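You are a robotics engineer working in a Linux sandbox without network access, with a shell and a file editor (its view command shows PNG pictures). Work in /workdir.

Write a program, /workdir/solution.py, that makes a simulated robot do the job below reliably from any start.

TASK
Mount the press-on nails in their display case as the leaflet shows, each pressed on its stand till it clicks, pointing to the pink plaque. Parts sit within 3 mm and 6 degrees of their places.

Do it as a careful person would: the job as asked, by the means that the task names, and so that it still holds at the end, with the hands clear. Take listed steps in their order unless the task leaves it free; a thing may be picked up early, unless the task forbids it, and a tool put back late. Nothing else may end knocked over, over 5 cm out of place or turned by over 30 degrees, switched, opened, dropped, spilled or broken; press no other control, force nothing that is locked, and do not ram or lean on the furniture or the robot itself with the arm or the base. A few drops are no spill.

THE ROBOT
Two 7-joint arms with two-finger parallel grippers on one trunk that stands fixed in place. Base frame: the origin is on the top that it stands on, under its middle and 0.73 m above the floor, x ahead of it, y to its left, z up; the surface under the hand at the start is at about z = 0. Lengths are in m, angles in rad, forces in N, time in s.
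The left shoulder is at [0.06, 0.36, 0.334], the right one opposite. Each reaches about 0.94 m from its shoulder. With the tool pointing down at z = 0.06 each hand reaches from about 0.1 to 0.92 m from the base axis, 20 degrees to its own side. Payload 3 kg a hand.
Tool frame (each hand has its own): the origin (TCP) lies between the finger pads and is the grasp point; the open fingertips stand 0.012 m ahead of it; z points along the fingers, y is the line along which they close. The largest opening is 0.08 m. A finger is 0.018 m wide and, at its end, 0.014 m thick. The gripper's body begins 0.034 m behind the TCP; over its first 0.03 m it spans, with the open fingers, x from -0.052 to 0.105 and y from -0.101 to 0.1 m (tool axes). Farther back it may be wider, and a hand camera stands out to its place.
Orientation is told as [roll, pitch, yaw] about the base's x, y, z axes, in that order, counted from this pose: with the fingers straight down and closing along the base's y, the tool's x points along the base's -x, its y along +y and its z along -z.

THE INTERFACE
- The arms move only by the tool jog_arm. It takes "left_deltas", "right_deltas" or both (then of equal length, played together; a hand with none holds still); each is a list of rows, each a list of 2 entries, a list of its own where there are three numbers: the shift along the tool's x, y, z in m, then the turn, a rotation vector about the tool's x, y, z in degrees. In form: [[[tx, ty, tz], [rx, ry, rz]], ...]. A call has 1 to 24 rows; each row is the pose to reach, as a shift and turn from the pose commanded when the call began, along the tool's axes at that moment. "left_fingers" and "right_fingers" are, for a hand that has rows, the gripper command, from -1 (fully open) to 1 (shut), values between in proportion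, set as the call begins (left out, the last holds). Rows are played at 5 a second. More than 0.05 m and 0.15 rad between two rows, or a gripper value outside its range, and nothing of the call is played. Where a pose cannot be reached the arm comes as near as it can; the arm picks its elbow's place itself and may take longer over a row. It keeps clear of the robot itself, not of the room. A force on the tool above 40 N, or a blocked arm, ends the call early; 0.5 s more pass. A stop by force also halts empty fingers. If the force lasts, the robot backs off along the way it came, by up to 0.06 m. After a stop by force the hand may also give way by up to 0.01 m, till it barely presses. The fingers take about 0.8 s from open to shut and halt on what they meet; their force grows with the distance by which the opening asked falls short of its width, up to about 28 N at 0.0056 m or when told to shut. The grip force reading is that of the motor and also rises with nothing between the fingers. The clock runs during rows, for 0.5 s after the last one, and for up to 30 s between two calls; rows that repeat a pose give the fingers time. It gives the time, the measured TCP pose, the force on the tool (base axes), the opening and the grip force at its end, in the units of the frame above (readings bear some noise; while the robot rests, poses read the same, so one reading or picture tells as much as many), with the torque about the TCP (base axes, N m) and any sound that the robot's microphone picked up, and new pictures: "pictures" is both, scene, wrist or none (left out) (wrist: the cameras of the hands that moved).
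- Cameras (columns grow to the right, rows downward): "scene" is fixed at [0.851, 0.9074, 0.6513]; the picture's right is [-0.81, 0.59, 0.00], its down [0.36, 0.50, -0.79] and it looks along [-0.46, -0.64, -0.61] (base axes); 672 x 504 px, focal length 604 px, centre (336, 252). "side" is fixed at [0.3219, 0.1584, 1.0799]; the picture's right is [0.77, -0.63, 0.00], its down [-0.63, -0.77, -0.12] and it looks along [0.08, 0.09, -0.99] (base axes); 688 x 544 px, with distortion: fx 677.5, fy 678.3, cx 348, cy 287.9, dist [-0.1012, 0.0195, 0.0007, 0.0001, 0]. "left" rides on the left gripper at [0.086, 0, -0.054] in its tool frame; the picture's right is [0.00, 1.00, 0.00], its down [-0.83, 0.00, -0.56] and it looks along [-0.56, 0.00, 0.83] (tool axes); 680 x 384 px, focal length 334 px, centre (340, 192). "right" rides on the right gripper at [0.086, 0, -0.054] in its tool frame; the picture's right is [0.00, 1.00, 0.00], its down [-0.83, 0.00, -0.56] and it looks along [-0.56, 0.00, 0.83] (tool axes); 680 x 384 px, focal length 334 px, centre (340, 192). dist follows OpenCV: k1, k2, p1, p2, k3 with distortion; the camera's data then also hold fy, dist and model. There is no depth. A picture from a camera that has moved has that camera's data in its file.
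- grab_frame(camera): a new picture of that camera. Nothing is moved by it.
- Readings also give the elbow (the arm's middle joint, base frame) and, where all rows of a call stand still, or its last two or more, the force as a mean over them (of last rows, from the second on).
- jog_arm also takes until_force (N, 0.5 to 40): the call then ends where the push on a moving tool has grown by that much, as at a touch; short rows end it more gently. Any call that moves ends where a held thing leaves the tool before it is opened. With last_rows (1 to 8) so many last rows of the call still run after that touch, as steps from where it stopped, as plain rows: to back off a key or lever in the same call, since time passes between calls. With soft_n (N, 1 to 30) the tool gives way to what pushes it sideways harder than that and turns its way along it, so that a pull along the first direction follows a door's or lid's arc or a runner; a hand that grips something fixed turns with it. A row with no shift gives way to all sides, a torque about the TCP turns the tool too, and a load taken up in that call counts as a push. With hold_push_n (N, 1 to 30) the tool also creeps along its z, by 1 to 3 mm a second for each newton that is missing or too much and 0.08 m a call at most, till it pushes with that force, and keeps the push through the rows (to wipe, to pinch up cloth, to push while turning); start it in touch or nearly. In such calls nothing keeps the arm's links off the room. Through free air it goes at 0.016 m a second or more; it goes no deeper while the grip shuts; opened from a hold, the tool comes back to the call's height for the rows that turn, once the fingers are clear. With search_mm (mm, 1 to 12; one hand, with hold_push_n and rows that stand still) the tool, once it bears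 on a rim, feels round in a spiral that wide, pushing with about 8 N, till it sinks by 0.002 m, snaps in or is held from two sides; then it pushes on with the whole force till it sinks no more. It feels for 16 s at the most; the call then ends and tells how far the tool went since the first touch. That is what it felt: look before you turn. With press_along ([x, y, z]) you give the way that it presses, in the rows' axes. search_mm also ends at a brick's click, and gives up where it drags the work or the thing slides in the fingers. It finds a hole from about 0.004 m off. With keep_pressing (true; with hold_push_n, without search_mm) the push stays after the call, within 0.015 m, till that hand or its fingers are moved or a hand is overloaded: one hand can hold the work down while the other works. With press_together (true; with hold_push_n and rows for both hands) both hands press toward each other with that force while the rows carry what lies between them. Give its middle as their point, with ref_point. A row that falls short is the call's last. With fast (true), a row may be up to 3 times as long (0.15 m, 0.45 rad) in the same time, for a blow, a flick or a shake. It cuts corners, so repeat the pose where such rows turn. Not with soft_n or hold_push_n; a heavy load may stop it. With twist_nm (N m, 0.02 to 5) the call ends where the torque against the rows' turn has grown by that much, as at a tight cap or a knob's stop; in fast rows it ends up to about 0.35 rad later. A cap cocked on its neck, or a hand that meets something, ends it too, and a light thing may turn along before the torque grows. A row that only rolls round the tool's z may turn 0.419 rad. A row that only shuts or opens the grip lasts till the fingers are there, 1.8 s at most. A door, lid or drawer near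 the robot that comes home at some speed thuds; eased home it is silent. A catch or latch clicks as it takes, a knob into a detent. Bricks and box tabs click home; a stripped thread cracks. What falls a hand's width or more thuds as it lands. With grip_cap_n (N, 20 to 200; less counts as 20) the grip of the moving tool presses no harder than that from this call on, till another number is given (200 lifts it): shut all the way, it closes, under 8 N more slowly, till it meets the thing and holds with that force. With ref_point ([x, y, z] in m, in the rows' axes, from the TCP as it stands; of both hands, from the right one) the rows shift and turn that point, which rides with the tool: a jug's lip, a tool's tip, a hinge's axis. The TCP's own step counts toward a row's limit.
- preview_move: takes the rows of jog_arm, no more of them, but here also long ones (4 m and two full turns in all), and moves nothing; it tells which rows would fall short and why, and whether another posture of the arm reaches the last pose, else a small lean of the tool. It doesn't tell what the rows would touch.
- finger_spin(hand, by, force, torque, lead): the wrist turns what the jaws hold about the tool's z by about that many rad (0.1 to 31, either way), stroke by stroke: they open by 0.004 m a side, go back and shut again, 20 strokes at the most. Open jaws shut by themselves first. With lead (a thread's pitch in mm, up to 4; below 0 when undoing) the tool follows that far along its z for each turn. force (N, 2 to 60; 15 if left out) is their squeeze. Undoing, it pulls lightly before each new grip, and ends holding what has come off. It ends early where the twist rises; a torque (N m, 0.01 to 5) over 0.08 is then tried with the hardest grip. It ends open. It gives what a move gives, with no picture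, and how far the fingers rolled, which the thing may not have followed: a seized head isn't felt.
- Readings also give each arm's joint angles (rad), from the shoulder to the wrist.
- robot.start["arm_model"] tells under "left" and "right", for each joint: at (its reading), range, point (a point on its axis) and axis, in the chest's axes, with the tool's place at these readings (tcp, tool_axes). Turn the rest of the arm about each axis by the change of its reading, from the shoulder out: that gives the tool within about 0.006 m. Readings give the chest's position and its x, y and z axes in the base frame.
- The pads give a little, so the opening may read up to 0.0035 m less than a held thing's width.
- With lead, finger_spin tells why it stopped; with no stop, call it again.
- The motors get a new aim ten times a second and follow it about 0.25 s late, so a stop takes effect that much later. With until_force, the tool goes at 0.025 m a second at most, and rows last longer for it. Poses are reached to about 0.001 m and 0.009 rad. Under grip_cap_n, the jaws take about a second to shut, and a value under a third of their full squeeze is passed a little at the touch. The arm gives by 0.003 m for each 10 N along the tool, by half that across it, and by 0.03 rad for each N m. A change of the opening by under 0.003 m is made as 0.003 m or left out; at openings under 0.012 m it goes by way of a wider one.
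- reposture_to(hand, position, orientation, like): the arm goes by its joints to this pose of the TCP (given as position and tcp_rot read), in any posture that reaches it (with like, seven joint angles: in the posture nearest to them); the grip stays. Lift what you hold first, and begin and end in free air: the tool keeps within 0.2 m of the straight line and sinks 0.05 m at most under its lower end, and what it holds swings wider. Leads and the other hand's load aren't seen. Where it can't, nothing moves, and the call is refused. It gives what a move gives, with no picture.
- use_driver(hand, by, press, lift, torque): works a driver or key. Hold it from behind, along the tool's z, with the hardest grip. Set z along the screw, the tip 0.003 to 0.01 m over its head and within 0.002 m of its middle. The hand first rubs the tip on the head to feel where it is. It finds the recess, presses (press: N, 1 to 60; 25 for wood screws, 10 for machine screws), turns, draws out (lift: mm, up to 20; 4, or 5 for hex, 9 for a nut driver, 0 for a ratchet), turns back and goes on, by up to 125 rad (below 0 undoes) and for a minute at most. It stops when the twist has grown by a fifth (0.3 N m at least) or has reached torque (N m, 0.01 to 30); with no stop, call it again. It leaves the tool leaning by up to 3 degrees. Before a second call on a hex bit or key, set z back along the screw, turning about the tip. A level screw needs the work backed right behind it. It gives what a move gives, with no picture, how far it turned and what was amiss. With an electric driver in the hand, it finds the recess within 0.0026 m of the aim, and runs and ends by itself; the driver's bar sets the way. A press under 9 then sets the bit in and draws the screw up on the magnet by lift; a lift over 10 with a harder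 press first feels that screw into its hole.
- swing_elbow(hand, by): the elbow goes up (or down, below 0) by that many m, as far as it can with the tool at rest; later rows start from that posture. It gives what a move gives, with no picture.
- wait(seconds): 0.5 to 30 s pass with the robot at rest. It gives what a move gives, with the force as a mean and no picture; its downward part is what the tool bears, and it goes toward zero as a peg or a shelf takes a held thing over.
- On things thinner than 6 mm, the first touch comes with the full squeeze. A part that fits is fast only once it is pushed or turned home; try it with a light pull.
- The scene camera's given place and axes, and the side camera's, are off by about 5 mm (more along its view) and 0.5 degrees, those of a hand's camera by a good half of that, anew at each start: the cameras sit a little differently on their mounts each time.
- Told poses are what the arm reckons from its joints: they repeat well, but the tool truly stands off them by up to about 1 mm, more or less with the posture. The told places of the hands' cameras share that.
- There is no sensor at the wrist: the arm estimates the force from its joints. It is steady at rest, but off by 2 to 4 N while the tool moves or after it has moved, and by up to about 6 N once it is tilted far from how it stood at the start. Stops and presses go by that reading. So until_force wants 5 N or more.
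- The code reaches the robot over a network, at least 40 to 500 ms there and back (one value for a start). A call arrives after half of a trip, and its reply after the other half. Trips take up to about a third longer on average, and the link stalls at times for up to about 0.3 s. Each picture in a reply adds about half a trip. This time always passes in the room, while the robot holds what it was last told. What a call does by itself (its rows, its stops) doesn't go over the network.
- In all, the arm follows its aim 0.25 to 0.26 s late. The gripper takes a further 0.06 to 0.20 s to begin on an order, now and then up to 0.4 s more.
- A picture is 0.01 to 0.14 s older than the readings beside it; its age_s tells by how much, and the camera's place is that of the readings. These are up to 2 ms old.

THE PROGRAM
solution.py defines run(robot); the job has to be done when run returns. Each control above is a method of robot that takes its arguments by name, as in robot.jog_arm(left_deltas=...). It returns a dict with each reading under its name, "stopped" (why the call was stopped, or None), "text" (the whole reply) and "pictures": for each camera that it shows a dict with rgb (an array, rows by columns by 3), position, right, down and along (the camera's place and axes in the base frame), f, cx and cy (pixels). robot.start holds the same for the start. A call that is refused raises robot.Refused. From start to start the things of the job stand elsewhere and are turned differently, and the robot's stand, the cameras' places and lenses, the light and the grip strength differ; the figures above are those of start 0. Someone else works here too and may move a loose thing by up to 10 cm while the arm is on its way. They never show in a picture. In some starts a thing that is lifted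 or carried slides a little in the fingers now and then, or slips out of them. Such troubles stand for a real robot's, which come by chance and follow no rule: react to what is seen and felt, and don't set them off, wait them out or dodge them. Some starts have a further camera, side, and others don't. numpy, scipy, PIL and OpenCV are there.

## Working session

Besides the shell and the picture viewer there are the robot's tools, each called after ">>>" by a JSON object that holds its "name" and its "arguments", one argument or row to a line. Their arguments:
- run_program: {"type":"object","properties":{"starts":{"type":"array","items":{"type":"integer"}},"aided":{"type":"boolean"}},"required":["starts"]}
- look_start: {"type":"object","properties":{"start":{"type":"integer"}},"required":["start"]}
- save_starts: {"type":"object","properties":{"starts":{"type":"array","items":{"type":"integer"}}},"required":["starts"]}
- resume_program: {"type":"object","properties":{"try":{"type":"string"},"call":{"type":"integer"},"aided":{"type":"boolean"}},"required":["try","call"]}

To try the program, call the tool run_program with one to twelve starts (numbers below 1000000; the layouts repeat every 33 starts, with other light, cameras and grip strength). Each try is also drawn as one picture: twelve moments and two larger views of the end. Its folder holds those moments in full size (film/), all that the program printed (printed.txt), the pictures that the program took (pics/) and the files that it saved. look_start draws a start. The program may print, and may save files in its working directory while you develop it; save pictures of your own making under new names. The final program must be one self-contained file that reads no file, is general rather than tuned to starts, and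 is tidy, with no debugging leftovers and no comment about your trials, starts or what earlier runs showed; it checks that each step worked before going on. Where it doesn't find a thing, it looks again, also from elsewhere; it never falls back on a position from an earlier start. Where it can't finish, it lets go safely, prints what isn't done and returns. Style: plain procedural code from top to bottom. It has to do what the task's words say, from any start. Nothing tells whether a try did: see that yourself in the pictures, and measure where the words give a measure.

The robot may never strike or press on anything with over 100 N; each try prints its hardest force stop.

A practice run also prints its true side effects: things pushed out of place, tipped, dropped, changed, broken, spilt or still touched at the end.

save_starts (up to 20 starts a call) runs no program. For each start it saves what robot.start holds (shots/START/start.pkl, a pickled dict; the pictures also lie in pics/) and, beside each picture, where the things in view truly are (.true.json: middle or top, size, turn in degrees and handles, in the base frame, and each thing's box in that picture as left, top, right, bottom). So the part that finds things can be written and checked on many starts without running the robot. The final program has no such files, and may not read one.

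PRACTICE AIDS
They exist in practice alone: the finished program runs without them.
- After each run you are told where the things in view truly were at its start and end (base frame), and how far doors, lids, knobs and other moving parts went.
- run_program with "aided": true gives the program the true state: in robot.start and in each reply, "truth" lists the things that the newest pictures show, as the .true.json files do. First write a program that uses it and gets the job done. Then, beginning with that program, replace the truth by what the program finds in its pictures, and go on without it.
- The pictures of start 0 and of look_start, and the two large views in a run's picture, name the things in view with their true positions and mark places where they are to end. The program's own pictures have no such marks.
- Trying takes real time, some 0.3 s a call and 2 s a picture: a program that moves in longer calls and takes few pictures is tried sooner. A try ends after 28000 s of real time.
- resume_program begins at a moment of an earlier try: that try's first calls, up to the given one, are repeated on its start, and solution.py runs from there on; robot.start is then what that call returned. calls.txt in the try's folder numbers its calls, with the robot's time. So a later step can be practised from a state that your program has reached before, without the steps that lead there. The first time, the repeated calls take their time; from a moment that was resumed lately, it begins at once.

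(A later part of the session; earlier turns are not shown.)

```bash
cd /workdir && cat src/c_plan.py
```

```text
# ---------------------------------------------------------------- choosing postures

HOVER = at(z=0.09)
HAND_BALLS = ARM_BALLS[ARM_BALLS[:, 0] == 6, 1:]


def finger_balls(opening):
    return np.array([[0, side * (opening / 2 + out), z, radius] for side in (1, -1)
                     for out, z, radius in ((0.007, 0.004, 0.008), (0.007, -0.005, 0.008), (0.013, -0.018, 0.012))])


def ball_gap(tools, balls, planes):
    """How far some balls that ride with the tool stay from these solids, over all the poses."""
    return min((distance_to(planes, placed(tool, balls[:, :3])) - balls[:, 3]).min() for tool in tools)


def room_gap(hand, joints, planes):
    """For each posture, how far the arm stays from the room."""
    centres = arm_balls(hand, joints)[:, 3:]
    return (np.minimum(distance_to(planes, centres), centres[..., 2]) - ARM_BALLS[3:, 4]).min(1)


def rest_posture(hand):
    """Folded out of the other arm's way."""
    if hand == state["near"]:
        return np.array([-1.3, -0.1, 0, 2.3, 0, 0.95, -0.8])
    return np.array([0.15, -0.95, 0, 2.85, 0, 1.25, -0.6])


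def awkwardness(hand, joints, planes, least_slack):
    """For each posture, how awkward it is; endless if it can't be used."""
    slack = np.minimum(joints - LOW, HIGH - joints).min(1)
    own, room = own_gap(hand, joints, rest_posture(OTHER[hand])), room_gap(hand, joints, planes)
    cost = (4 * np.maximum(0.25 - slack, 0) + 40 * np.maximum(0.035 - own, 0) + 600 * np.maximum(0.01 - own, 0)
            + 60 * np.maximum(0.015 - room, 0) + 0.5 * np.maximum(np.abs(joints[:, 4]) - 0.8, 0)
            + 0.3 * np.abs(joints[:, 2]) + 3 * np.maximum(0.8 - joints[:, 3], 0)
            + 4 * (np.abs(joints[:, 4]) > 2) * (joints[:, 3] > 2.75))
    return np.where((slack > least_slack) & (own > -0.004) & (room > 0.003) & (joints[:, 3] > 0.62), cost, np.inf)


def usable_postures(hand, tool, planes):
    """The postures in which the arm can be sent to a tool pose, and what each costs."""
    joints = postures(hand, tool)
    joints = joints[(np.abs(joints[:, 2]) < 1.5) & (np.minimum(joints - LOW, HIGH - joints).min(1) > 0.14)]
    cost = awkwardness(hand, joints, planes, 0.14) if len(joints) else np.zeros(0)
    cost += 12 * sum(other == hand and apart(pose, tool) < 0.02 and np.trace(pose[:3, :3].T @ tool[:3, :3]) > 2.985
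                     for other, pose in state["failed"])
    return joints[cost < np.inf], cost[cost < np.inf]


def reach(hand, tool, planes, opening):
    """The cost of working at a pose, and the posture from which to go down to it."""
    way = [at(z=rise) @ tool for rise in (0, 0.03, 0.06)]
    fingers = ball_gap(way, finger_balls(opening), planes)
    if fingers < 0.0005 or ball_gap(way, HAND_BALLS, planes) < 0.003:
        return np.inf, None
    high, high_cost = usable_postures(hand, HOVER @ tool, planes)
    if not len(high):
        return np.inf, None
    low = lowered(hand, high, HOVER[2, 3])
    cost = awkwardness(hand, low, planes, 0.05) + 0.5 * high_cost + 4 * np.maximum(np.abs(low - high).max(1) - 0.3, 0)
    cost += 60 * max(0.008 - fingers, 0) + 1000 * max(0.003 - fingers, 0)
    return cost.min(), high[cost.argmin()] if cost.min() < np.inf else None


def finger_drop(tool):
    """How far the fingertips reach below the tool's origin."""
    return -(box(0.017, 0, 0, 0.0123) @ tool[2, :3]).min()


def tips_at(point, yaw, lean, gap=0.0007):
    """The tool's pose with the fingertips down to a point; if it leans, their ends pass it by this gap."""
    tool = at(*point, yaw, lean) @ DOWNWARD @ at(lean and math.copysign(0.0085, lean) - gap / lean, 0, -0.0123)
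    tool[2, 3] = point[2] + finger_drop(tool)
    return tool


def width_across(name):
    """The width of a thing where it is gripped."""
    return 2 * points_of(name)[:, 0].max() if name in NAILS else {"cover": 0.054, "base": 0.0695, "rack": 0.004}.get(name, 0.012)


def by_ends(name, hold):
    """Whether a hold has a nail's two ends between the fingers."""
    return name in NAILS and abs(hold[1, 1]) > 0.95


def holds(name, pose, planes):
    """The ways to hold a thing as it rests: what each costs, the tool's pose in the thing's axes, the opening before."""
    if name in NAILS and not is_perched(pose):
        return lying_nail_holds(name, pose, planes)
    lengthwise, spare, leans = pose[:3, 0], 0.022, (0, 0.25, -0.2)
    if name in NAILS:
        grips, lengthwise, spare = [(0, at(0, 0.002, -0.003))], pose[:3, 1], 0.008
        leans = (0, 0.15, -0.15, 0.3, -0.3, 0.45, -0.42, 0.6)
    elif name in STANDS and is_upright(pose):
        grips = [(0, at(z=0.021)), (2, at(z=0.027)), (4, at(z=0.031))]
        leans = (0, 0.25, -0.25, 0.5, -0.45, 0.75, -0.7, 0.9, 1, 1.1)
    elif name in STANDS:
        grips, lengthwise, spare = [(0, at(z=0.0225))], pose[:3, 2], 0.012
        leans = (-0.42, -0.3, -0.15, 0, 0.3, 0.6)
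    elif name == "cover":
        grips = [(30 * abs(x), at(x, 0, 0.052)) for x in (0, -0.03, 0.03, -0.06, 0.06, -0.09, 0.09)]
        leans += (0.5, -0.45, 0.75, 1)
    elif name == "base":
        grips = [(10 * abs(x), at(x, 0, 0.009)) for x in (0, -0.05, 0.05, -0.09, 0.09)]
        leans += (0.5, -0.45)
    else:
        grips, lengthwise, spare = [(0, rib @ at(z=-0.007)) for rib in free_ribs()], pose[:3, 1], 0.013
    found, opening = [], min(width_across(name) + spare, 0.08)
    itself = bounds(placed(pose, points_of(name)), yaw_of(pose))[None]
    for extra, grip in grips:
        point = (pose @ grip)[:3, 3]
        for yaw in math.atan2(lengthwise[1], lengthwise[0]) + np.array([0, math.pi]):
            floor = max(floor_under(placed(at(*point, yaw), (0, side * opening / 2, 0)), planes) for side in (1, -1))
            for lean in leans if floor < point[2] + 0.002 else ():
                tool = at(*point, yaw, lean) @ DOWNWARD @ at(z=-0.004)
                tool[2, 3] = max(tool[2, 3], floor + finger_drop(tool) + 0.001)
                if name != "cover" or ball_gap([tool], HAND_BALLS, itself) > 0.003:
                    found.append((extra + 3 * abs(lean), inverse(pose) @ tool, opening))
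    return found


def lying_nail_holds(name, pose, planes):
    """A nail on its back is taken by its sides; face up, these lie on the ground, so its ends are better."""
    tips = floor_under(pose[:3, 3], planes) + 0.0013
    sides, ends = (*placed(pose, (0, 0.002, 0))[:2], tips), (*pose[:2, 3], tips)
    ways = [(4 * is_upright(pose), sides, yaw, width_across(name) + 0.008) for yaw in (math.pi / 2, -math.pi / 2)]
    ways += [(0, ends, yaw, END_OPENING) for yaw in (0, math.pi) if is_upright(pose)]
    return [(extra + 6 * abs(lean), inverse(pose) @ tips_at(point, yaw_of(pose) + yaw, lean), opening)
            for extra, point, yaw, opening in ways for lean in (0, 0.15, -0.15, 0.3, -0.3, 0.45)[:6 if is_upright(pose) else 3]]


def span(name, pose, yaw, planes):
    """The box round a lying thing along some yaw: its least corner, at the height for the fingertips, its middle and its far corner."""
    points = placed(pose, points_of(name)) @ turn(2, yaw)
    low, middle, high = np.linspace(points.min(0), points.max(0), 3)
    low[2] = max(low[2], floor_under(pose[:3, 3] + (0, 0, 0.003), planes)) + 0.0017
    return low, middle, high


def rough_holds(name, pose, planes):
    """The ways to get a small thing out of a tight spot, gripped from any side; a lying stand also by its foot."""
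    best_yaw, found = math.pi / 2 * (name in NAILS and not is_upright(pose)), []
    for yaw in np.arange(0, 6.2, math.pi / 6):
        axes = turn(2, yaw_of(pose) + yaw)
        low, middle, high = span(name, pose, yaw_of(pose) + yaw, planes)
        cost = 2 * abs(math.sin(2 * yaw)) + 4 * abs(math.sin(yaw - best_yaw))
        grips = [(1, middle[0] + shift, 0) for shift in (0.005, -0.005)]
        for along in [middle[0]] + [placed(pose, (0, 0, 0.003)) @ axes[:, 0]] * (name in STANDS and abs(math.sin(yaw)) < 0.6):
            grips += [(3 * abs(lean) + 50 * abs(along - middle[0]), along, lean) for lean in (0, 0.3, -0.3, 0.6)]
        for extra, along, lean in grips:
            tool = tips_at(axes @ (along, middle[1], low[2]), yaw_of(pose) + yaw, lean)
            found.append((cost + extra, inverse(pose) @ tool, high[1] - low[1] + 0.007))
    return found


def touches(name, pose, planes):
    """The ways to set the shut fingertips, or one of the open ones, on a nail's crest, right over its stand."""
    return [(max(40 * lean, -80 * lean) + abs(math.cos(yaw)) + 30 * abs(aside),
             tips_at((0, 0.0018, 0.0039), yaw, lean, 0.0002) @ at(y=aside), max(2 * abs(aside) - 0.011, 0))
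            for yaw in np.arange(0, 6.2, math.pi / 6) for lean in (0, 0.1, -0.1, 0.25, -0.25, 0.45)
            for aside in (0, 0.025, -0.025, 0.045, -0.045)]


def rubs(name, pose, planes):
    """The ways to set the shut fingertips on a lying nail so as to drag it."""
    return [(3 * abs(lean) + 500 * short, inverse(pose) @ tips_at(placed(at(*pose[:3, 3], yaw), (short, 0, 0.0035)), yaw, lean), 0)
            for yaw in np.arange(0, 6.2, math.pi / 8) for lean in (0, 0.3, -0.3, 0.45, -0.45, 0.6, 0.8, 1)
            for short in (0, 0.003)[:1 + (lean > 0.5)]]


def shoves(name, pose, planes):
    """The ways to set the fingertips behind a lying thing so as to push it, each with the goal that it leads to."""
    found = []
    for way in yaw_of(pose) + np.arange(0, 6.2, math.pi / 12):
        axes, (low, middle, high) = turn(2, way), span(name, pose, way, planes)
        path = [at(*length * axes[:, 0]) for length in np.linspace(0, 0.075, 9)]
        lack = crowding(name, (path[-1] @ pose)[None, :3, 3] * (1, 1, 0), 0.09)[0]
        for (quarter, opening), lean, aside in itertools.product(
                ((0, 0.008), (2, 0.008), (0, 0), (1, 0), (2, 0), (3, 0)), (0, 0.3, 0.6, 0.9), (0, 0.004, -0.004)):
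            behind = 0.013 + 0.004 * (quarter % 2) + (high[2] - low[2]) * math.tan(lean) * (quarter == 0)
            tool = at(*axes @ (low[0] - behind, middle[1] + aside, 0), way + quarter * math.pi / 2, lean) @ DOWNWARD @ at(z=-0.01)
            tool[2, 3] = low[2] + finger_drop(tool)
            if ball_gap([step @ tool for step in path], finger_balls(opening), planes) > 0.001:
                cost = 60 * lack + 3 * lean + 200 * (abs(aside) + 0.008 - opening)
                found.append((cost, inverse(pose) @ tool, opening, path[-1] @ pose))
    return found


def alike(name, pose):
    """The poses in which a thing is just as it is in this one."""
    return turned(pose, 24 if name in STANDS and is_upright(pose) else 2 if name == "cover" else 1)


def cheapest(hand, poses, hold, planes, opening):
    """Of some poses of a held thing, the handiest: its cost, the posture above it and the pose."""
    return min(((*reach(hand, pose @ hold, planes, opening), pose) for pose in poses), key=lambda option: option[0])


def obstacles(name, goal, things):
    """The solids for a hand that takes a thing to a goal: neither the thing nor the stand that it goes on."""
    return solids({other: pose for other, pose in things.items()
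                   if other != name and (other not in STANDS or name not in NAILS or apart(pose, goal) > 0.005)})


def plan_transfer(name, goals, things, limit=np.inf, manner=holds):
    """The handiest way to take a thing to one of some goals, if there is one that costs less than the limit."""
    planes = obstacles(name, goals[0], things)
    later = obstacles(name, goals[0], without(things, *riders(name)))
    ways = manner(name, things[name], planes)
    if len(alike(name, things[name])) > 1:
        ways = [way for way in ways if way[1][0, 0] < 0]
    options = [(extra + 0.6 * (hand != state["near"]), hand, *way) for hand in SIDE for extra, *way in ways]
    best = {"cost": np.inf, "name": name}
    for extra, hand, hold, opening, *own_goals in sorted(options, key=lambda option: option[0]):
        if extra + 0.3 > min(best["cost"], limit):
            break
        pick, joints, pose = cheapest(hand, alike(name, things[name]), hold, planes, opening)
        if extra + pick < min(best["cost"], limit):
            put, _, goal = cheapest(hand, own_goals or goals, hold, later, opening - 0.002)
            if extra + pick + put < min(best["cost"], limit):
                best = {"cost": extra + pick + put, "name": name, "hand": hand, "hold": hold, "opening": opening,
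                        "joints": joints, "pose": pose, "goal": goal, "manner": manner}
    return best


def plan_meeting(hand, name, hold):
    """Where the two hands can face each other, with a nail's hollow side toward the hand that holds it.

    Gives that hand's posture, the other's posture a little way off, and the other's hold on the nail's ends."""
    planes, other, options = solids(without(state["things"], name)), OTHER[hand], []
    for along, height, slant in itertools.product((0.36, 0.48), (0.17, 0.28), (0, 0.4, 0.8)):
        for spin in np.arange(0.2, 6.2, math.pi / 4):
            nail = (at(*room_point(along, 0.08, height), -SIDE[state["near"]] * slant, roll=SIDE[hand] * math.pi / 2)
                    @ at(yaw=spin))
            giving, giving_cost = usable_postures(hand, nail @ hold, planes)
            for ends in turned(at(z=0.007) @ DOWNWARD, 2) if len(giving) else ():
                waiting, waiting_cost = usable_postures(other, nail @ ends @ at(z=-0.09), planes)
                taking_cost = usable_postures(other, nail @ ends, planes)[1]
                if len(waiting) and len(taking_cost):
                    options.append((giving_cost.min() + waiting_cost.min() + taking_cost.min() + 5 * height,
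                                    giving[giving_cost.argmin()], waiting[waiting_cost.argmin()], ends))
    if not options:
        raise Trouble("the hands can't meet")
    log("meeting cost %.1f" % min(option[0] for option in options))
    return min(options, key=lambda option: option[0])[1:]


def crowding(name, spots, room):
    """How much some places lack of this much room for a thing, and of a fair distance from the robot and the table's edge."""
    feet = np.linalg.norm(spots[:, None, :2] - TRUNK_BALLS[[0, 5, 10], :2], axis=-1).min(1)
    return (np.maximum(room - distance_to(solids(without(state["things"], name)), spots), 0) + np.maximum(0.3 - feet, 0) / 2
            + 3 * np.maximum(TABLE_EDGE + 0.1 - spots @ state["inward"], 0))


def ways_out(name):
    """The roomiest of the poses to which a lying nail can be dragged."""
    pose, shifts = state["things"][name], rings((0.07, 0))
    paths = pose[:3, 3] + (0, 0, 0.004) + np.linspace(0.2 * shifts, shifts, 12)
    gap = distance_to(solids(without(state["things"], name)), paths).min(0)
    lack = crowding(name, paths[-1] * (1, 1, 0), 0.09) + 10 * np.maximum(0.012 - gap, 0)
    return [at(*shift) @ pose for shift in shifts[lack < lack.min() + 0.025]]


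def free_spots(name, room):
    """Places on the table this far from everything else: near the thing, near the base and between the arms."""
    things, found = state["things"], []
    spots = np.array([room_point(along, inward, 0.005) for along in np.arange(0.05, 0.85, 0.04)
                      for inward in np.arange(TABLE_EDGE + 0.14, 0.32, 0.04)])
    lack = crowding(name, spots, room)
    for middle in (things[name][:3, 3], things["base"][:3, 3], (0.4, 0, 0), (0.4, 0, 0)):
        spot = spots[(10 * lack + np.linalg.norm(spots - middle, axis=1)).argmin()]
        found.append(at(*spot[:2]))
        lack[np.linalg.norm(spots - spot, axis=1) < 0.09] = np.inf
    return found


def riders(name):
    """The nails that go with a thing when it is slid."""
    things = state["things"]
    return [nail for nail in NAILS if name == "rack" and nail in things and is_on_rib(things[nail])]


def moved_to(name, pose):
    """The things as they would be with one of them elsewhere."""
    things = state["things"]
    return {**things, **{other: pose @ inverse(things[name]) @ things[other] for other in [name] + riders(name)}}


def is_on_rib(pose):
    return abs(pose[2, 3] - ON_RIB) < 0.004


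def is_perched(pose):
    """Whether a nail rests on a rib or on a stand."""
    return is_on_rib(pose) or abs(pose[2, 3] - ON_STAND) < 0.005


def has_fallen(name):
    """Whether a stand or a nail has left its first place and lies about."""
    return name in state["last seen"] and (name in STANDS or name in NAILS and not is_perched(state["things"][name]))


def small_shifts(name):
    """Poses to which the base or the rack can be slid while staying close to where it was found."""
    home, things = state["home"][name], state["things"]
    others = solids(without(things, name, *riders("rack")))
    rim = points_of(name) * (1, 1, 0) + (0, 0, 0.005)
    poses = [at(0.04 * math.cos(way), 0.04 * math.sin(way)) @ home @ at(yaw=yaw)
             for yaw in (0, 0.22, -0.22, 0.42, -0.42) for way in np.arange(0, 6.2, math.pi / 4)]
    poses += [home @ at(yaw=yaw) for yaw in (0.42, -0.42)]

    def gap(pose):
        points = placed(pose, rim)
        feet = np.linalg.norm(points[:, None, :2] - TRUNK_BALLS[:10, :2], axis=-1) - TRUNK_BALLS[:10, 3]
        return min(distance_to(others, points).min(), feet.min())

    needed = min(0.008, gap(things[name]) - 0.001)
    return [pose for pose in poses
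            if all(gap(things[name] @ nudge(share * between(things[name], pose))) > needed for share in (0.35, 0.7, 1))]
```

```bash
cd /workdir && cat dev/ev.sh dev/ln.sh; ls runs | tail -14; W=130 dev/ev.sh 051_start498 0 1000 110
```

```text
#!/bin/bash
# ev.sh run from to : events between two log lines
grep -n -E "^# (plan|make|found|hand over|meeting|TROUBLE|carry cost inf|after grip${X:+|$X})" runs/$1/log.txt | awk -F: -v a=$2 -v b=$3 '$1>=a && $1<=b' | sed -E 's/:# / /; s/after grip \[[^]]*\]/grip/; s/true tilt/T/; s/agreement //; s/ mm / /; s/ deg//' | cut -c1-${W:-110} | head -${4:-30}
#!/bin/bash
# ln.sh run from to : compact log lines
sed -n "$2,$3p" runs/$1/log.txt | grep -v -E "^# (fits|guesses)${V:+|$V}" | sed -E "s/'(left|right)_//g; s/jog_arm/jog/; s/reposture_to/rep/; s/; the commanded pose.*//; s/, /,/g; s/'like': \[[^]]*\]//; s/'position': \[[^]]*\],//; s/ w ([0-9.]+) \[[^]]*\]/ w \1/; s/'?deltas': //; s/,\[[^]]*\]\]\)/)/; s/ -> [0-9.]+//; s/agreement //; s/true tilt/T/; s/ mm / /; s/ deg//; s/stopped in row [0-9]+ \([a-z ]*\): the force on the tool/F/; s/changed by as much as was asked//; s/'until_force'/uf/; s/ \[\]$//" | cut -c1-${W:-150}
050_start494
050_start495
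051_start496
051_start497
051_start498
051_start499
051_start500
051_start501
051_start502
051_start503
051_start504
051_start505
051_start506
051_start507
28 found leaflet | err -2.0 3.9 -0.5 yaw -0 tilt 0 T 0
31 found base | err 1.2 -0.1 7.9 yaw -0 tilt 0 T 0
34 found rack | err 0.5 -0.2 -6.1 yaw 180 tilt 0 T 0
37 found cover | err 0.2 -0.8 0.4 yaw -0 tilt 0 T 0
40 found stand 0 | err 0.9 -0.6 1.1 yaw 0 tilt 0 T 0
43 found stand 1 | err -0.2 -0.6 1.1 yaw 0 tilt 0 T 0
46 found stand 2 | err -0.1 0.0 1.0 yaw 0 tilt 0 T 0
49 found stand 3 | err -0.0 -0.6 1.1 yaw 0 tilt 0 T 0
52 found stand 4 | err 0.9 0.1 1.1 yaw 0 tilt 0 T 0
55 found red | err -0.1 -0.2 0.2 yaw -0 tilt 0 T 0
58 found blue | err 0.9 0.0 0.2 yaw -2 tilt 0 T 0
61 found white | err 0.5 0.6 0.3 yaw -2 tilt 0 T 0
64 found purple | err -0.1 -0.5 0.1 yaw -1 tilt 0 T 0
67 found green | err 0.8 -0.0 -0.7 yaw 0 tilt 0 T 0
70 plan base left cost 2.5 lean 0.25
81 TROUBLE stand in hole 1 the base isn't where it was
89 found base | err 0.9 0.8 6.5 yaw -1 tilt 0 T 0
92 plan base left cost 2.3 lean 0.25
106 grip 0.0699 asked 0 holds
112 plan stand 4 left cost 3.3 lean 0.75
125 grip 0.0106 asked 0 holds
165 plan stand 3 left cost 2.7 lean 0.50
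178 grip 0.011 asked 0 holds
206 plan stand 1 left cost 1.9 lean 0.50
219 grip 0.0108 asked 0 holds
222 TROUBLE stand in hole 3 the stand 1 slipped out of the fingers
231 found stand 1 | err -0.9 -2.2 -2.2 yaw 0 tilt 103 T 103
238 found stand 1 | err 0.3 -1.7 -1.5 yaw 0 tilt 103 T 103
247 plan stand 1 right cost 2.3 lean -0.42
269 grip 0.0104 asked 0 holds
290 found stand 1 | err -0.5 -0.1 1.0 yaw 0 tilt 0 T 0
299 plan stand 1 left cost 1.9 lean 0.50
312 grip 0.011 asked 0 holds
318 TROUBLE stand in hole 3 the stand 1 slipped out of the fingers
326 found stand 1 | err 0.4 0.8 -1.2 yaw 0 tilt 103 T 103
333 found stand 1 | err 0.6 1.4 -1.2 yaw 0 tilt 102 T 103
342 plan stand 1 left cost 2.0 lean -0.42
355 grip 0.0106 asked 0 holds
373 found stand 1 | err 0.6 0.8 1.1 yaw 0 tilt 0 T 0
382 plan stand 1 left cost 1.9 lean 0.50
395 grip 0.011 asked 0 holds
422 plan stand 2 left cost 1.5 lean -0.25
435 grip 0.0108 asked 0 holds
468 plan stand 0 left cost 0.9 lean 0.25
481 grip 0.011 asked 0 holds
511 make way red inf -> 30.0 None
512 plan red left cost 0.3 lean -0.00
525 grip 0.0156 asked 0.0107 holds
544 found red | err 1.2 1.0 0.0 yaw 0 tilt 0 T 1
557 make way red inf -> 30.0 None
558 plan red left cost 3.7 lean -0.00
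573 grip 0.0255 asked 0.024 rough_holds
592 found red | err -0.8 -0.7 0.1 yaw -1 tilt 0 T 1
604 make way red inf -> 30.0 None
605 plan shoves red left cost 1.6 lean 0.30
624 found red | err 0.1 1.4 0.0 yaw -1 tilt 0 T 1
636 make way red inf -> 30.0 None
637 plan rubs red left cost 0.2 lean -0.00
656 found red | err 0.1 1.7 0.0 yaw 0 tilt 0 T 1
668 make way red inf -> 30.0 None
669 plan red left cost 0.0 lean -0.00
682 grip 0.0276 asked 0.0256 rough_holds
687 TROUBLE red nail the red slipped out of the fingers
696 found red | err -0.1 -0.5 0.0 yaw -1 tilt 0 T 1
708 make way red inf -> 30.0 None
709 plan shoves red left cost 0.0 lean -0.00
728 found red | err 0.8 -0.6 0.1 yaw -1 tilt 0 T 1
740 make way red inf -> 30.0 None
741 plan rubs red left cost 0.0 lean -0.00
760 found red | err 0.8 0.9 -0.1 yaw -2 tilt 0 T 1
772 make way red inf -> 30.0 None
773 plan red left cost 0.0 lean -0.00
786 grip 0.0276 asked 0.0256 rough_holds
805 found red | err -0.2 -0.8 -0.0 yaw 1 tilt 0 T 1
817 make way red inf -> 30.0 None
818 plan shoves red left cost 1.6 lean -0.00
837 found red | err -1.2 -0.9 0.1 yaw 1 tilt 0 T 1
849 make way red inf -> 30.0 None
850 plan rubs red left cost 0.0 lean -0.00
869 found red | err 0.6 0.6 0.1 yaw -0 tilt 0 T 1
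881 make way red inf -> 30.0 None
882 plan red left cost 0.0 lean -0.00
895 grip 0.0276 asked 0.0256 rough_holds
914 found red | err -0.5 -0.1 0.0 yaw -1 tilt 0 T 1
926 make way red inf -> 30.0 None
927 plan shoves red left cost 1.6 lean 0.30
946 found red | err 0.7 0.7 -0.1 yaw -1 tilt 0 T 1
958 make way red inf -> 30.0 None
959 plan rubs red left cost 0.1 lean -0.00
978 found red | err 0.8 0.1 -0.1 yaw -1 tilt 0 T 1
990 make way red inf -> 30.0 None
991 plan red left cost 0.0 lean -0.00
```

```bash
cd /workdir && W=170 dev/ln.sh 051_start498 66 113; grep -h "base awkwardness\|base then" runs/05[01]_*/log.txt | tr '\n' ' ' | sed 's/# base //g' | cut -c1-2500
```

```text
# found green | err 0.8 -0.0 -0.7 yaw 0 tilt 0 T 0
# base awkwardness 153.5
# base then 55.8 True
# plan base left cost 2.5 lean 0.25
26 rep l {} [0.3305,0.5053,0.1047] [-0.001,0.252,0.749] F [-1.0,-1.2,-0.3] w 0.08
27 jog l {(2,[[0.0,0.0,0.0]),fingers': -1.0} [0.3308,0.505,0.1049] [0.002,0.253,0.749] F [-0.8,-0.8,-0.4] w 0.08
28 picture 11 left
# confirm base 0.75 moved [-0.1 1.5 -1.0 -0.0 0.1 -0.3] | err 0.1 1.0 6.8 yaw -0 tilt 0 T 0
29 jog l {(5,[[-0.0175,0.001,0.069]),uf: 12} [0.3303,0.5061,0.0338] [0.002,0.253,0.749] F [-1.4,-0.3,2.2] w 0.08
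30 picture 12 left
# confirm base 0.00 moved [0.1 -0.1 -0.4 -0.0 0.0 0.1] | err 49.2 -87.0 6.4 yaw -0 tilt 0 T 0
# TROUBLE stand in hole 1 the base isn't where it was
31 jog l {(6,[[0.0214,-0.0,-0.0834])} [0.3299,0.5058,0.1195] [0.002,0.253,0.749] F [-1.4,-1.3,0.6] w 0.08
32 rep l {} [0.3458,0.4861,0.2071] [-0.005,0.591,-0.005] F [-0.8,2.0,-1.0] w 0.08
33 picture 13 left
34 rep l {} [0.2601,0.4015,0.2069] [-0.002,0.591,-0.002] F [0.0,-0.3,-1.0] w 0.08
35 picture 14 left
# found base | err 0.9 0.8 6.5 yaw -1 tilt 0 T 0
# base awkwardness 148.6
# base then 80.4 True
# plan base left cost 2.3 lean 0.25
36 rep l {} [0.2821,0.5935,0.1051] [-0.002,0.251,0.742] F [-0.2,0.4,-1.0] w 0.08
37 jog l {(2,[[0.0,0.0,0.0]),fingers': -1.0} [0.2821,0.5935,0.1051] [-0.002,0.251,0.74] F [-0.4,0.2,-1.0] w 0.08
38 picture 15 left
# confirm base 0.65 moved [-0.7 0.0 -0.2 0.0 -0.0 0.0] | err 0.4 0.3 6.4 yaw -1 tilt 0 T 0
39 jog l {(5,[[-0.0167,0.0,0.0681]),uf: 12} [0.2819,0.5928,0.0346] [-0.002,0.251,0.74] F [-0.1,0.0,3.5] w 0.08
40 picture 16 left
# confirm base 0.64 moved [-0.0 -0.1 -0.3 -0.0 -0.0 0.0] | err 0.4 0.2 6.1 yaw -0 tilt 0 T 0
41 jog l {(7,[[-0.005,-0.0,0.0196]),uf: 12} [0.2815,0.5927,0.0148] [-0.002,0.251,0.74] F [-1.0,0.8,2.7] w 0.08
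# before grip [-0.0 0.0 0.2 -0.1 -0.1 -0.1]
42 jog l {(2,[[0.0,0.0,0.0]),fingers': 1.0} [0.2816,0.5927,0.0149] [-0.002,0.253,0.74] F [0.1,2.1,2.4] w 0.0699
# after grip [0.0 0.1 0.3 -0.1 -0.2 -0.1] 0.0699 asked 0 holds
43 jog l {(9,[[-0.032,-0.0364,-0.0081]),uf: 15} [0.3311,0.5877,0.0147] [-0.002,0.248,0.33] F [-1.3,-0.8,0.0] w 0.0699
44 jog l {(2,[[0.0,0.0,0.0]),fingers': -0.947} [0.3308,0.5888,0.0144] [-0.002,0.248,0.321] F [-1.6,0.2,-0.2] w 0.0781
45 jog l {(5,[[0.0049,0.0,-0.0194])} [0.3307,0.5884,0.0347] [-0.002,0.248,0.321] F [-0.5,-0.6,0.0] w 0.0781
46 jog l {(5,[[0.0173,0.0,-0.0678])} [0.3303,0.5881,0.1048] [-0.002,0.248,0.323] F [-1.8,-1.5,1.0] w 0.0781
47 jog l {(2,[[0.0038,0.0,-0.0149])} [0.3306,0.5882,0.1204] [-0.002,0.248,0.321] F [-1.0,0.0,-2.0] w 0.0781
# plan stand 4 left cost 3.3 lean 0.75
48 rep l {} [0.4814,0.2819,0.1142] [0.003,0.744,1.574] F [-2.8,1.7,0.6] w 0.0781
awkwardness 18.3 then 13.3 False awkwardness 83.7 then 32.7 True awkwardness 16.6 then 11.6 False awkwardness 86.9 then 27.9 True awkwardness 74.4 then 39.5 True awkwardness 77.2 then 40.6 True awkwardness 17.6 then 11.8 True awkwardness 44.9 then 30.0 True awkwardness 50.6 then 29.4 True awkwardness 11.3 then 6.3 False awkwardness 4.2 then -0.8 False awkwardness 90.8 then 30.5 True awkwardness 12.2 then 7.2 False awkwardness 90.8 then 32.5 True awkwardness 10.9 then 5.9 False awkwardness 39.6 then 25.2 True awkwardness 153.5 then 55.8 True awkwardness 148.6 then 80.4 True awkwardness 117.0 then 53.9 True awkwardness 100.1 then 53.8 True awkwardness 41.2 then 22.7 True awkwardness 34.7 then 16.9 True awkwardness 14.8 then 9.8 False awkwardness 12.7 then 7.7 False awkwardness 19.5 then 14.5 False awkwardness 10.4 then 5.4 False awkwardness 27.1 then 16.5 True awkwardness 8.2 then 3.2 False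 
```

```bash
cd /workdir && cat src/d_move.py; cat dev/rv.py; cat dev/sk.py
```

```text
# ---------------------------------------------------------------- moving

def act(control, **arguments):
    """Call a control and keep track of the readings and of what is in the hand."""
    reply = getattr(state["robot"], control)(**arguments)
    state["reading"].update(reply)
    if "snap" in str(reply.get("heard")):
        state["clicked"].update(name for name in NAILS if name in state["placed"] or is_held(name))
    held = state["held"]
    if held:
        state["things"][held["name"]] = tool_of(held["hand"]) @ inverse(held["hold"])
        width = width_of(held["hand"])
        if width < held["asked"] + 0.0005 or "left the tool" in (reply.get("stopped") or ""):
            state["held"] = None
            state["aim"][held["hand"]] = tool_of(held["hand"])
            forget(held["name"])
            raise Trouble(f"the {held['name']} slipped out of the fingers")
        if abs(width - held["width"]) > 0.0015:
            held["tries"] = 0
    return reply


def is_held(name):
    return bool(state["held"]) and state["held"]["name"] == name


def forget(name):
    """A thing is no longer where it was; if it lay on the rack, that may have been moved with it."""
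    things = state["things"]
    if name in things:
        pose = state["last seen"][name] = things.pop(name)
        if "rack" in things and apart(pose, things["rack"]) < 0.11 and pose[2, 3] < 0.024:
            forget("rack")
    state["placed"].pop(name, None)
    state["inspected"] = False


def bumped():
    """Something was in the way, so the cover, the one tall thing that is loose, may have been moved."""
    if not is_held("cover") and "cover" not in state["placed"]:
        forget("cover")


def carried_balls(hand):
    """Balls that fill the fingers and what they hold, in the tool's axes."""
    balls, held = finger_balls(width_of(hand)), state["held"]
    if not held or held["hand"] != hand:
        return balls
    low, high = points_of(held["name"]).min(0), points_of(held["name"]).max(0)
    middles = (low + high) / 2 + np.outer(np.linspace(-0.4, 0.4, 5), (high[0] - low[0], 0, 0))
    return np.vstack([balls, np.insert(placed(inverse(held["hold"]), middles), 3, math.hypot(*(high - low)[1:]) / 2, 1)])


def route(hand, goal):
    """Postures that lead to the goal clear of everything, by straight joint moves."""
    start, rng, held = joints_of(hand), state["rng"], state["held"]
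    planes, carried = solids(without(state["things"], held and held["name"])), carried_balls(hand)

    def spare(joints):
        tips, axes = link_frames(hand, joints)[6]
        load = distance_to(planes, tips[:, None] + carried[:, :3] @ axes.swapaxes(1, 2)) - carried[:, 3]
        room = np.minimum(room_gap(hand, joints, planes), load.min(1))
        return np.minimum(own_gap(hand, joints, joints_of(OTHER[hand])) - 0.02, room - 0.025)

    ends = np.array([start, goal])
    tight = np.minimum(spare(ends), 0) - 0.002
    edge = min(TABLE_EDGE + 0.08, *link_frames(hand, ends)[6][0] @ state["inward"]) - 0.01 if held else -9

    def is_clear(a, b):
        joints = np.linspace(a, b, int(np.abs(b - a).max() / 0.04) + 2)
        needed = np.minimum((tight + 0.04 * np.abs(joints[:, None] - ends).max(-1)).min(1), 0)
        tips = link_frames(hand, joints)[6][0]
        astray = np.linalg.norm(tips - np.linspace(tips[0], tips[-1], len(tips)), axis=1).max()
        return (astray < 0.17 and tips[:, 2].min() > tips[[0, -1], 2].min() - 0.035
                and (tips @ state["inward"]).min() > edge and (spare(joints) >= needed).all())

    if is_clear(start, goal):
        return [goal]
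    for spread in (0.15, 0.3, 0.6, 1.0):
        via = start + rng.uniform(-0.2, 1.2, (1500, 1)).clip(0, 1) * (goal - start) + rng.normal(0, spread, (1500, 7))
        via[::2, [2, 4]] *= 0.3
        via[::2, 5] = math.pi - via[::2, 1] - via[::2, 3]
        via = via[((via > LOW + 0.05) & (via < HIGH - 0.05)).all(1)]
        nodes = np.vstack([ends, via[(spare(via) > 0.005) & (link_frames(hand, via)[6][0][:, 2] > 0.11)][:90]])
        tips, axes = link_frames(hand, nodes)[6]
        cost = np.linalg.norm(nodes[:, None] - nodes, axis=-1) + 2 + axes[:, 2, 2] + 3 * tips[:, 2]
        checked = set()
        for _ in range(400):
            before = dijkstra(cost, indices=0, return_predecessors=True)[1]
            if before[1] < 0:
                break
            chain = [1]
            while chain[0]:
                chain.insert(0, before[chain[0]])
            for a, b in zip(chain, chain[1:]):
                if (a, b) not in checked and not is_clear(nodes[a], nodes[b]):
                    cost[a, b] = cost[b, a] = 0
                    break
                checked.add((a, b))
            else:
                return list(nodes[chain[1:]])
    state["failed"].append((hand, pose_from(*link_frames(hand, goal)[6])))
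    raise Trouble(f"there is no clear way for the {hand} arm")


def travel(hand, goal):
    """Take the arm through free air into a posture, once the other arm is folded away."""
    other = OTHER[hand]
    if np.abs(joints_of(other) - rest_posture(other)).max() > 0.3:
        follow_route(other, rest_posture(other))
    follow_route(hand, goal)


def follow_route(hand, goal):
    """A leg that the robot refuses is gone in halves."""
    legs = route(hand, goal)
    while legs:
        tool = pose_from(*link_frames(hand, legs[0])[6])
        try:
            reply = act("reposture_to", hand=hand, position=tool[:3, 3].tolist(), like=legs[0].tolist(),
                        orientation=Rotation.from_matrix((tool @ DOWNWARD)[:3, :3]).as_euler("xyz").tolist())
        except state["robot"].Refused:
            if np.abs(legs[0] - joints_of(hand)).max() > 0.4 and len(legs) < 12:
                legs.insert(0, (legs[0] + joints_of(hand)) / 2)
            else:
                move(hand, tool)
                legs.pop(0)
            continue
        state["aim"][hand] = tool_of(hand) if reply["stopped"] else tool
        if reply["stopped"]:
            bumped()
            raise Trouble(f"the {hand} arm was stopped on its way: {reply['stopped']}")
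        legs.pop(0)


def jog(hand, *poses, step=0.02, opening=None, **options):
    """Lead the tool straight through some poses and let it come to rest, or stop where the options say."""
    aim = state["aim"][hand]
    rows = []
    for start, end in zip((aim,) + poses, poses):
        change = between(start, end)
        count = int(max(np.linalg.norm(change[:3]) / step, np.linalg.norm(change[3:]) / 0.1)) + 1
        rows += [between(aim, start @ nudge(change * (row + 1) / count)) for row in range(count)]
    rows = [[row[:3].tolist(), np.degrees(row[3:]).tolist()] for row in rows + rows[-1:]]
    if opening is not None:
        options[hand + "_fingers"] = float(np.clip(1 - opening / 0.04, -1, 1))
    reply = act("jog_arm", **{hand + "_deltas": rows}, **options)
    state["aim"][hand] = tool_of(hand) if reply["stopped"] or "out of reach" in reply["text"] else poses[-1]
    return reply


def move(hand, *poses, **options):
    """Jog through free air, and make sure of getting there."""
    reply = jog(hand, *poses, **options)
    if difference(tool_of(hand), poses[-1]) > 0.004:
        state["failed"].append((hand, poses[-1]))
        if reply["stopped"]:
            bumped()
        raise Trouble(f"the {hand} hand fell short: {reply['stopped'] or 'out of reach'}")


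def touch_down(hand, depth, force=6):
    """Sink slowly till the tool meets something, by this depth at most; tells whether it did."""
    goal = at(z=-depth) @ state["aim"][hand]
    reply = jog(hand, goal, step=max(0.0015, depth / 22), until_force=force)
    if "out of reach" in reply["text"] and not reply["stopped"] and difference(tool_of(hand), goal) > 0.007:
        state["failed"].append((hand, goal))
        raise Trouble(f"the {hand} hand can't get low enough")
    return bool(reply["stopped"])


def set_fingers(hand, opening):
    jog(hand, state["aim"][hand], opening=opening)


def rise(hand, height):
    """Go straight up till the tool is at least this high."""
    if tool_of(hand)[2, 3] < height - 0.005:
        jog(hand, at(z=height - state["aim"][hand][2, 3]) @ state["aim"][hand])


def home_in(hand, pose, along, across):
    """The joints stick, so go up and come down again till the tool is this close to a pose, along the fingers and across."""
    for _ in range(6):
        off = between(tool_of(hand), pose)
        if abs(off[1]) < across and math.hypot(off[0], off[2] / 2) < along:
            return
        aim = state["aim"][hand] @ nudge(0.8 * off)
        move(hand, at(z=0.006) @ aim, aim, step=0.003)
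# replay of logged views
from off import *
import os
def log(*a,**k): pass
class Run:
    def __init__(s,name):
        s.d='/workdir/runs/'+name; s.recs=pickle.load(open(s.d+'/views.pkl','rb'))
        s.files=sorted((f for f in glob.glob(s.d+'/pics/*.png') if '/000_' not in f),key=lambda f:int(f.split('/')[-1].split('_')[0])); s.log=open(s.d+'/log.txt').read().split('\n')
        s.after={}; k=None
        for l in s.log:
            m=re.match(r'\d+ picture (\d+)',l)
            if m: k=int(m[1])-1; s.after[k]=[]
            elif l.startswith('#') and k is not None: s.after[k].append(l[2:])
    def load(s,k):
        r=s.recs[k]; setup([r]); state.update(pickle.loads(pickle.dumps({x:r[x] for x in ('things','placed','held','mount','table tint','reading')}))); state['last seen']=dict(r.get('last seen',{}))
        x=next(x for x in s.recs if all(n in x['things'] for n in NAILS+('rack',))); state['ribs']={n:v for n,v in ribs_from(x['things']).items() if n in r['things'] or n in state['last seen']}
        return r
    def view(s,k):
        r=s.load(k); v=make_view(load_pic(s.files[k]),r['hand']); v['hand']=r['hand']; v['truth']=r['truth']; return v
    def where(s,pat): return [k for k,a in s.after.items() if any(re.search(pat,l) for l in a)]
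def runs(pat): return [Run(os.path.basename(d)) for d in sorted(glob.glob('/workdir/runs/'+pat)) if os.path.exists(d+'/views.pkl')]
def short(t): return TRUE.get(t['name']) or (t['name'].split()[0] if 'tip' in t['name'] else 'stand' if t['name']=='nail stand' else t['name'])
def truth_of(v,name,pose):
    c=pose[:3,3] if name in NAILS else placed(pose,(points_of(name).min(0)+points_of(name).max(0))/2)
    ts=[t for t in v['truth'] or [] if short(t)==name.split()[0]]
    if not ts: return None,None
    t=min(ts,key=lambda t:np.linalg.norm(c-t['centre'])); return t,1000*(c-t['centre'])
def in_tool(v,e):
    t=v['tool']; x=t[:2,0]/np.linalg.norm(t[:2,0]); return np.array([e[:2]@x,e[:2]@t[:2,1],e[2]])
# sk.py run:picture:name ... : why the ways of handling a thing are rejected
from rv import *
def why(hand,tool,planes,opening):
    way=[at(z=r)@tool for r in (0,.03,.06)]
    if ball_gap(way,finger_balls(opening),planes)<.0005: return 'fingers'
    if ball_gap(way,HAND_BALLS,planes)<.003: return 'hand'
    if not len(usable_postures(hand,HOVER@tool,planes)[0]): return 'hover'
    return 'ok' if reach(hand,tool,planes,opening)[0]<np.inf else 'low'
def full(r,k):
    x=r.load(k); state.update({q:pickle.loads(pickle.dumps(x[q])) for q in ('free ribs','home','last seen','rib way','failed','fetches','fumbles','mistaken') if q in x}); return state['things']
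if __name__=='__main__':
  for a in sys.argv[1:]:
    name,k,n=a.split(':'); th=full(Run(name),int(k)-1); goals=table_goals(n,th[n]); planes=obstacles(n,goals[0],th)
    print(a,np.round(th[n][:3,3],3).tolist())
    for m in (holds,rough_holds,shoves)+(rubs,)*(n in NAILS):
        p=plan_transfer(n,ways_out(n) if m is rubs else goals,th,manner=m)
        print('  ',m.__name__,'%.1f'%p['cost'],p.get('hand'),dict(collections.Counter(h[0]+' '+why(h,th[n]@w[1],planes,w[2]) for w in m(n,th[n],planes) for h in SIDE)))
```

```bash
cd /workdir; grep -n '"home"' src/*.py | cut -c1-200; ls runs/051_start498 | head; cat runs/051_start498/printed.txt | head -12 | cut -c1-200
```

```text
src/c_plan.py:309:    home, things = state["home"][name], state["things"]
src/f_find.py:184:        state["home"][name] = pose @ inverse(before) @ state["home"].get(name, before)
src/g_job.py:416:                  "things": {}, "last seen": {}, "home": {}, "placed": {}, "held": None, "clicked": set(),
calls.txt
film
film.png
log.txt
pics
printed.txt
solution.py
views.pkl
Not done: red nail, blue nail, white nail, purple nail, green nail, cover
calls 974 pics 256 real 2087 cpu 272
```

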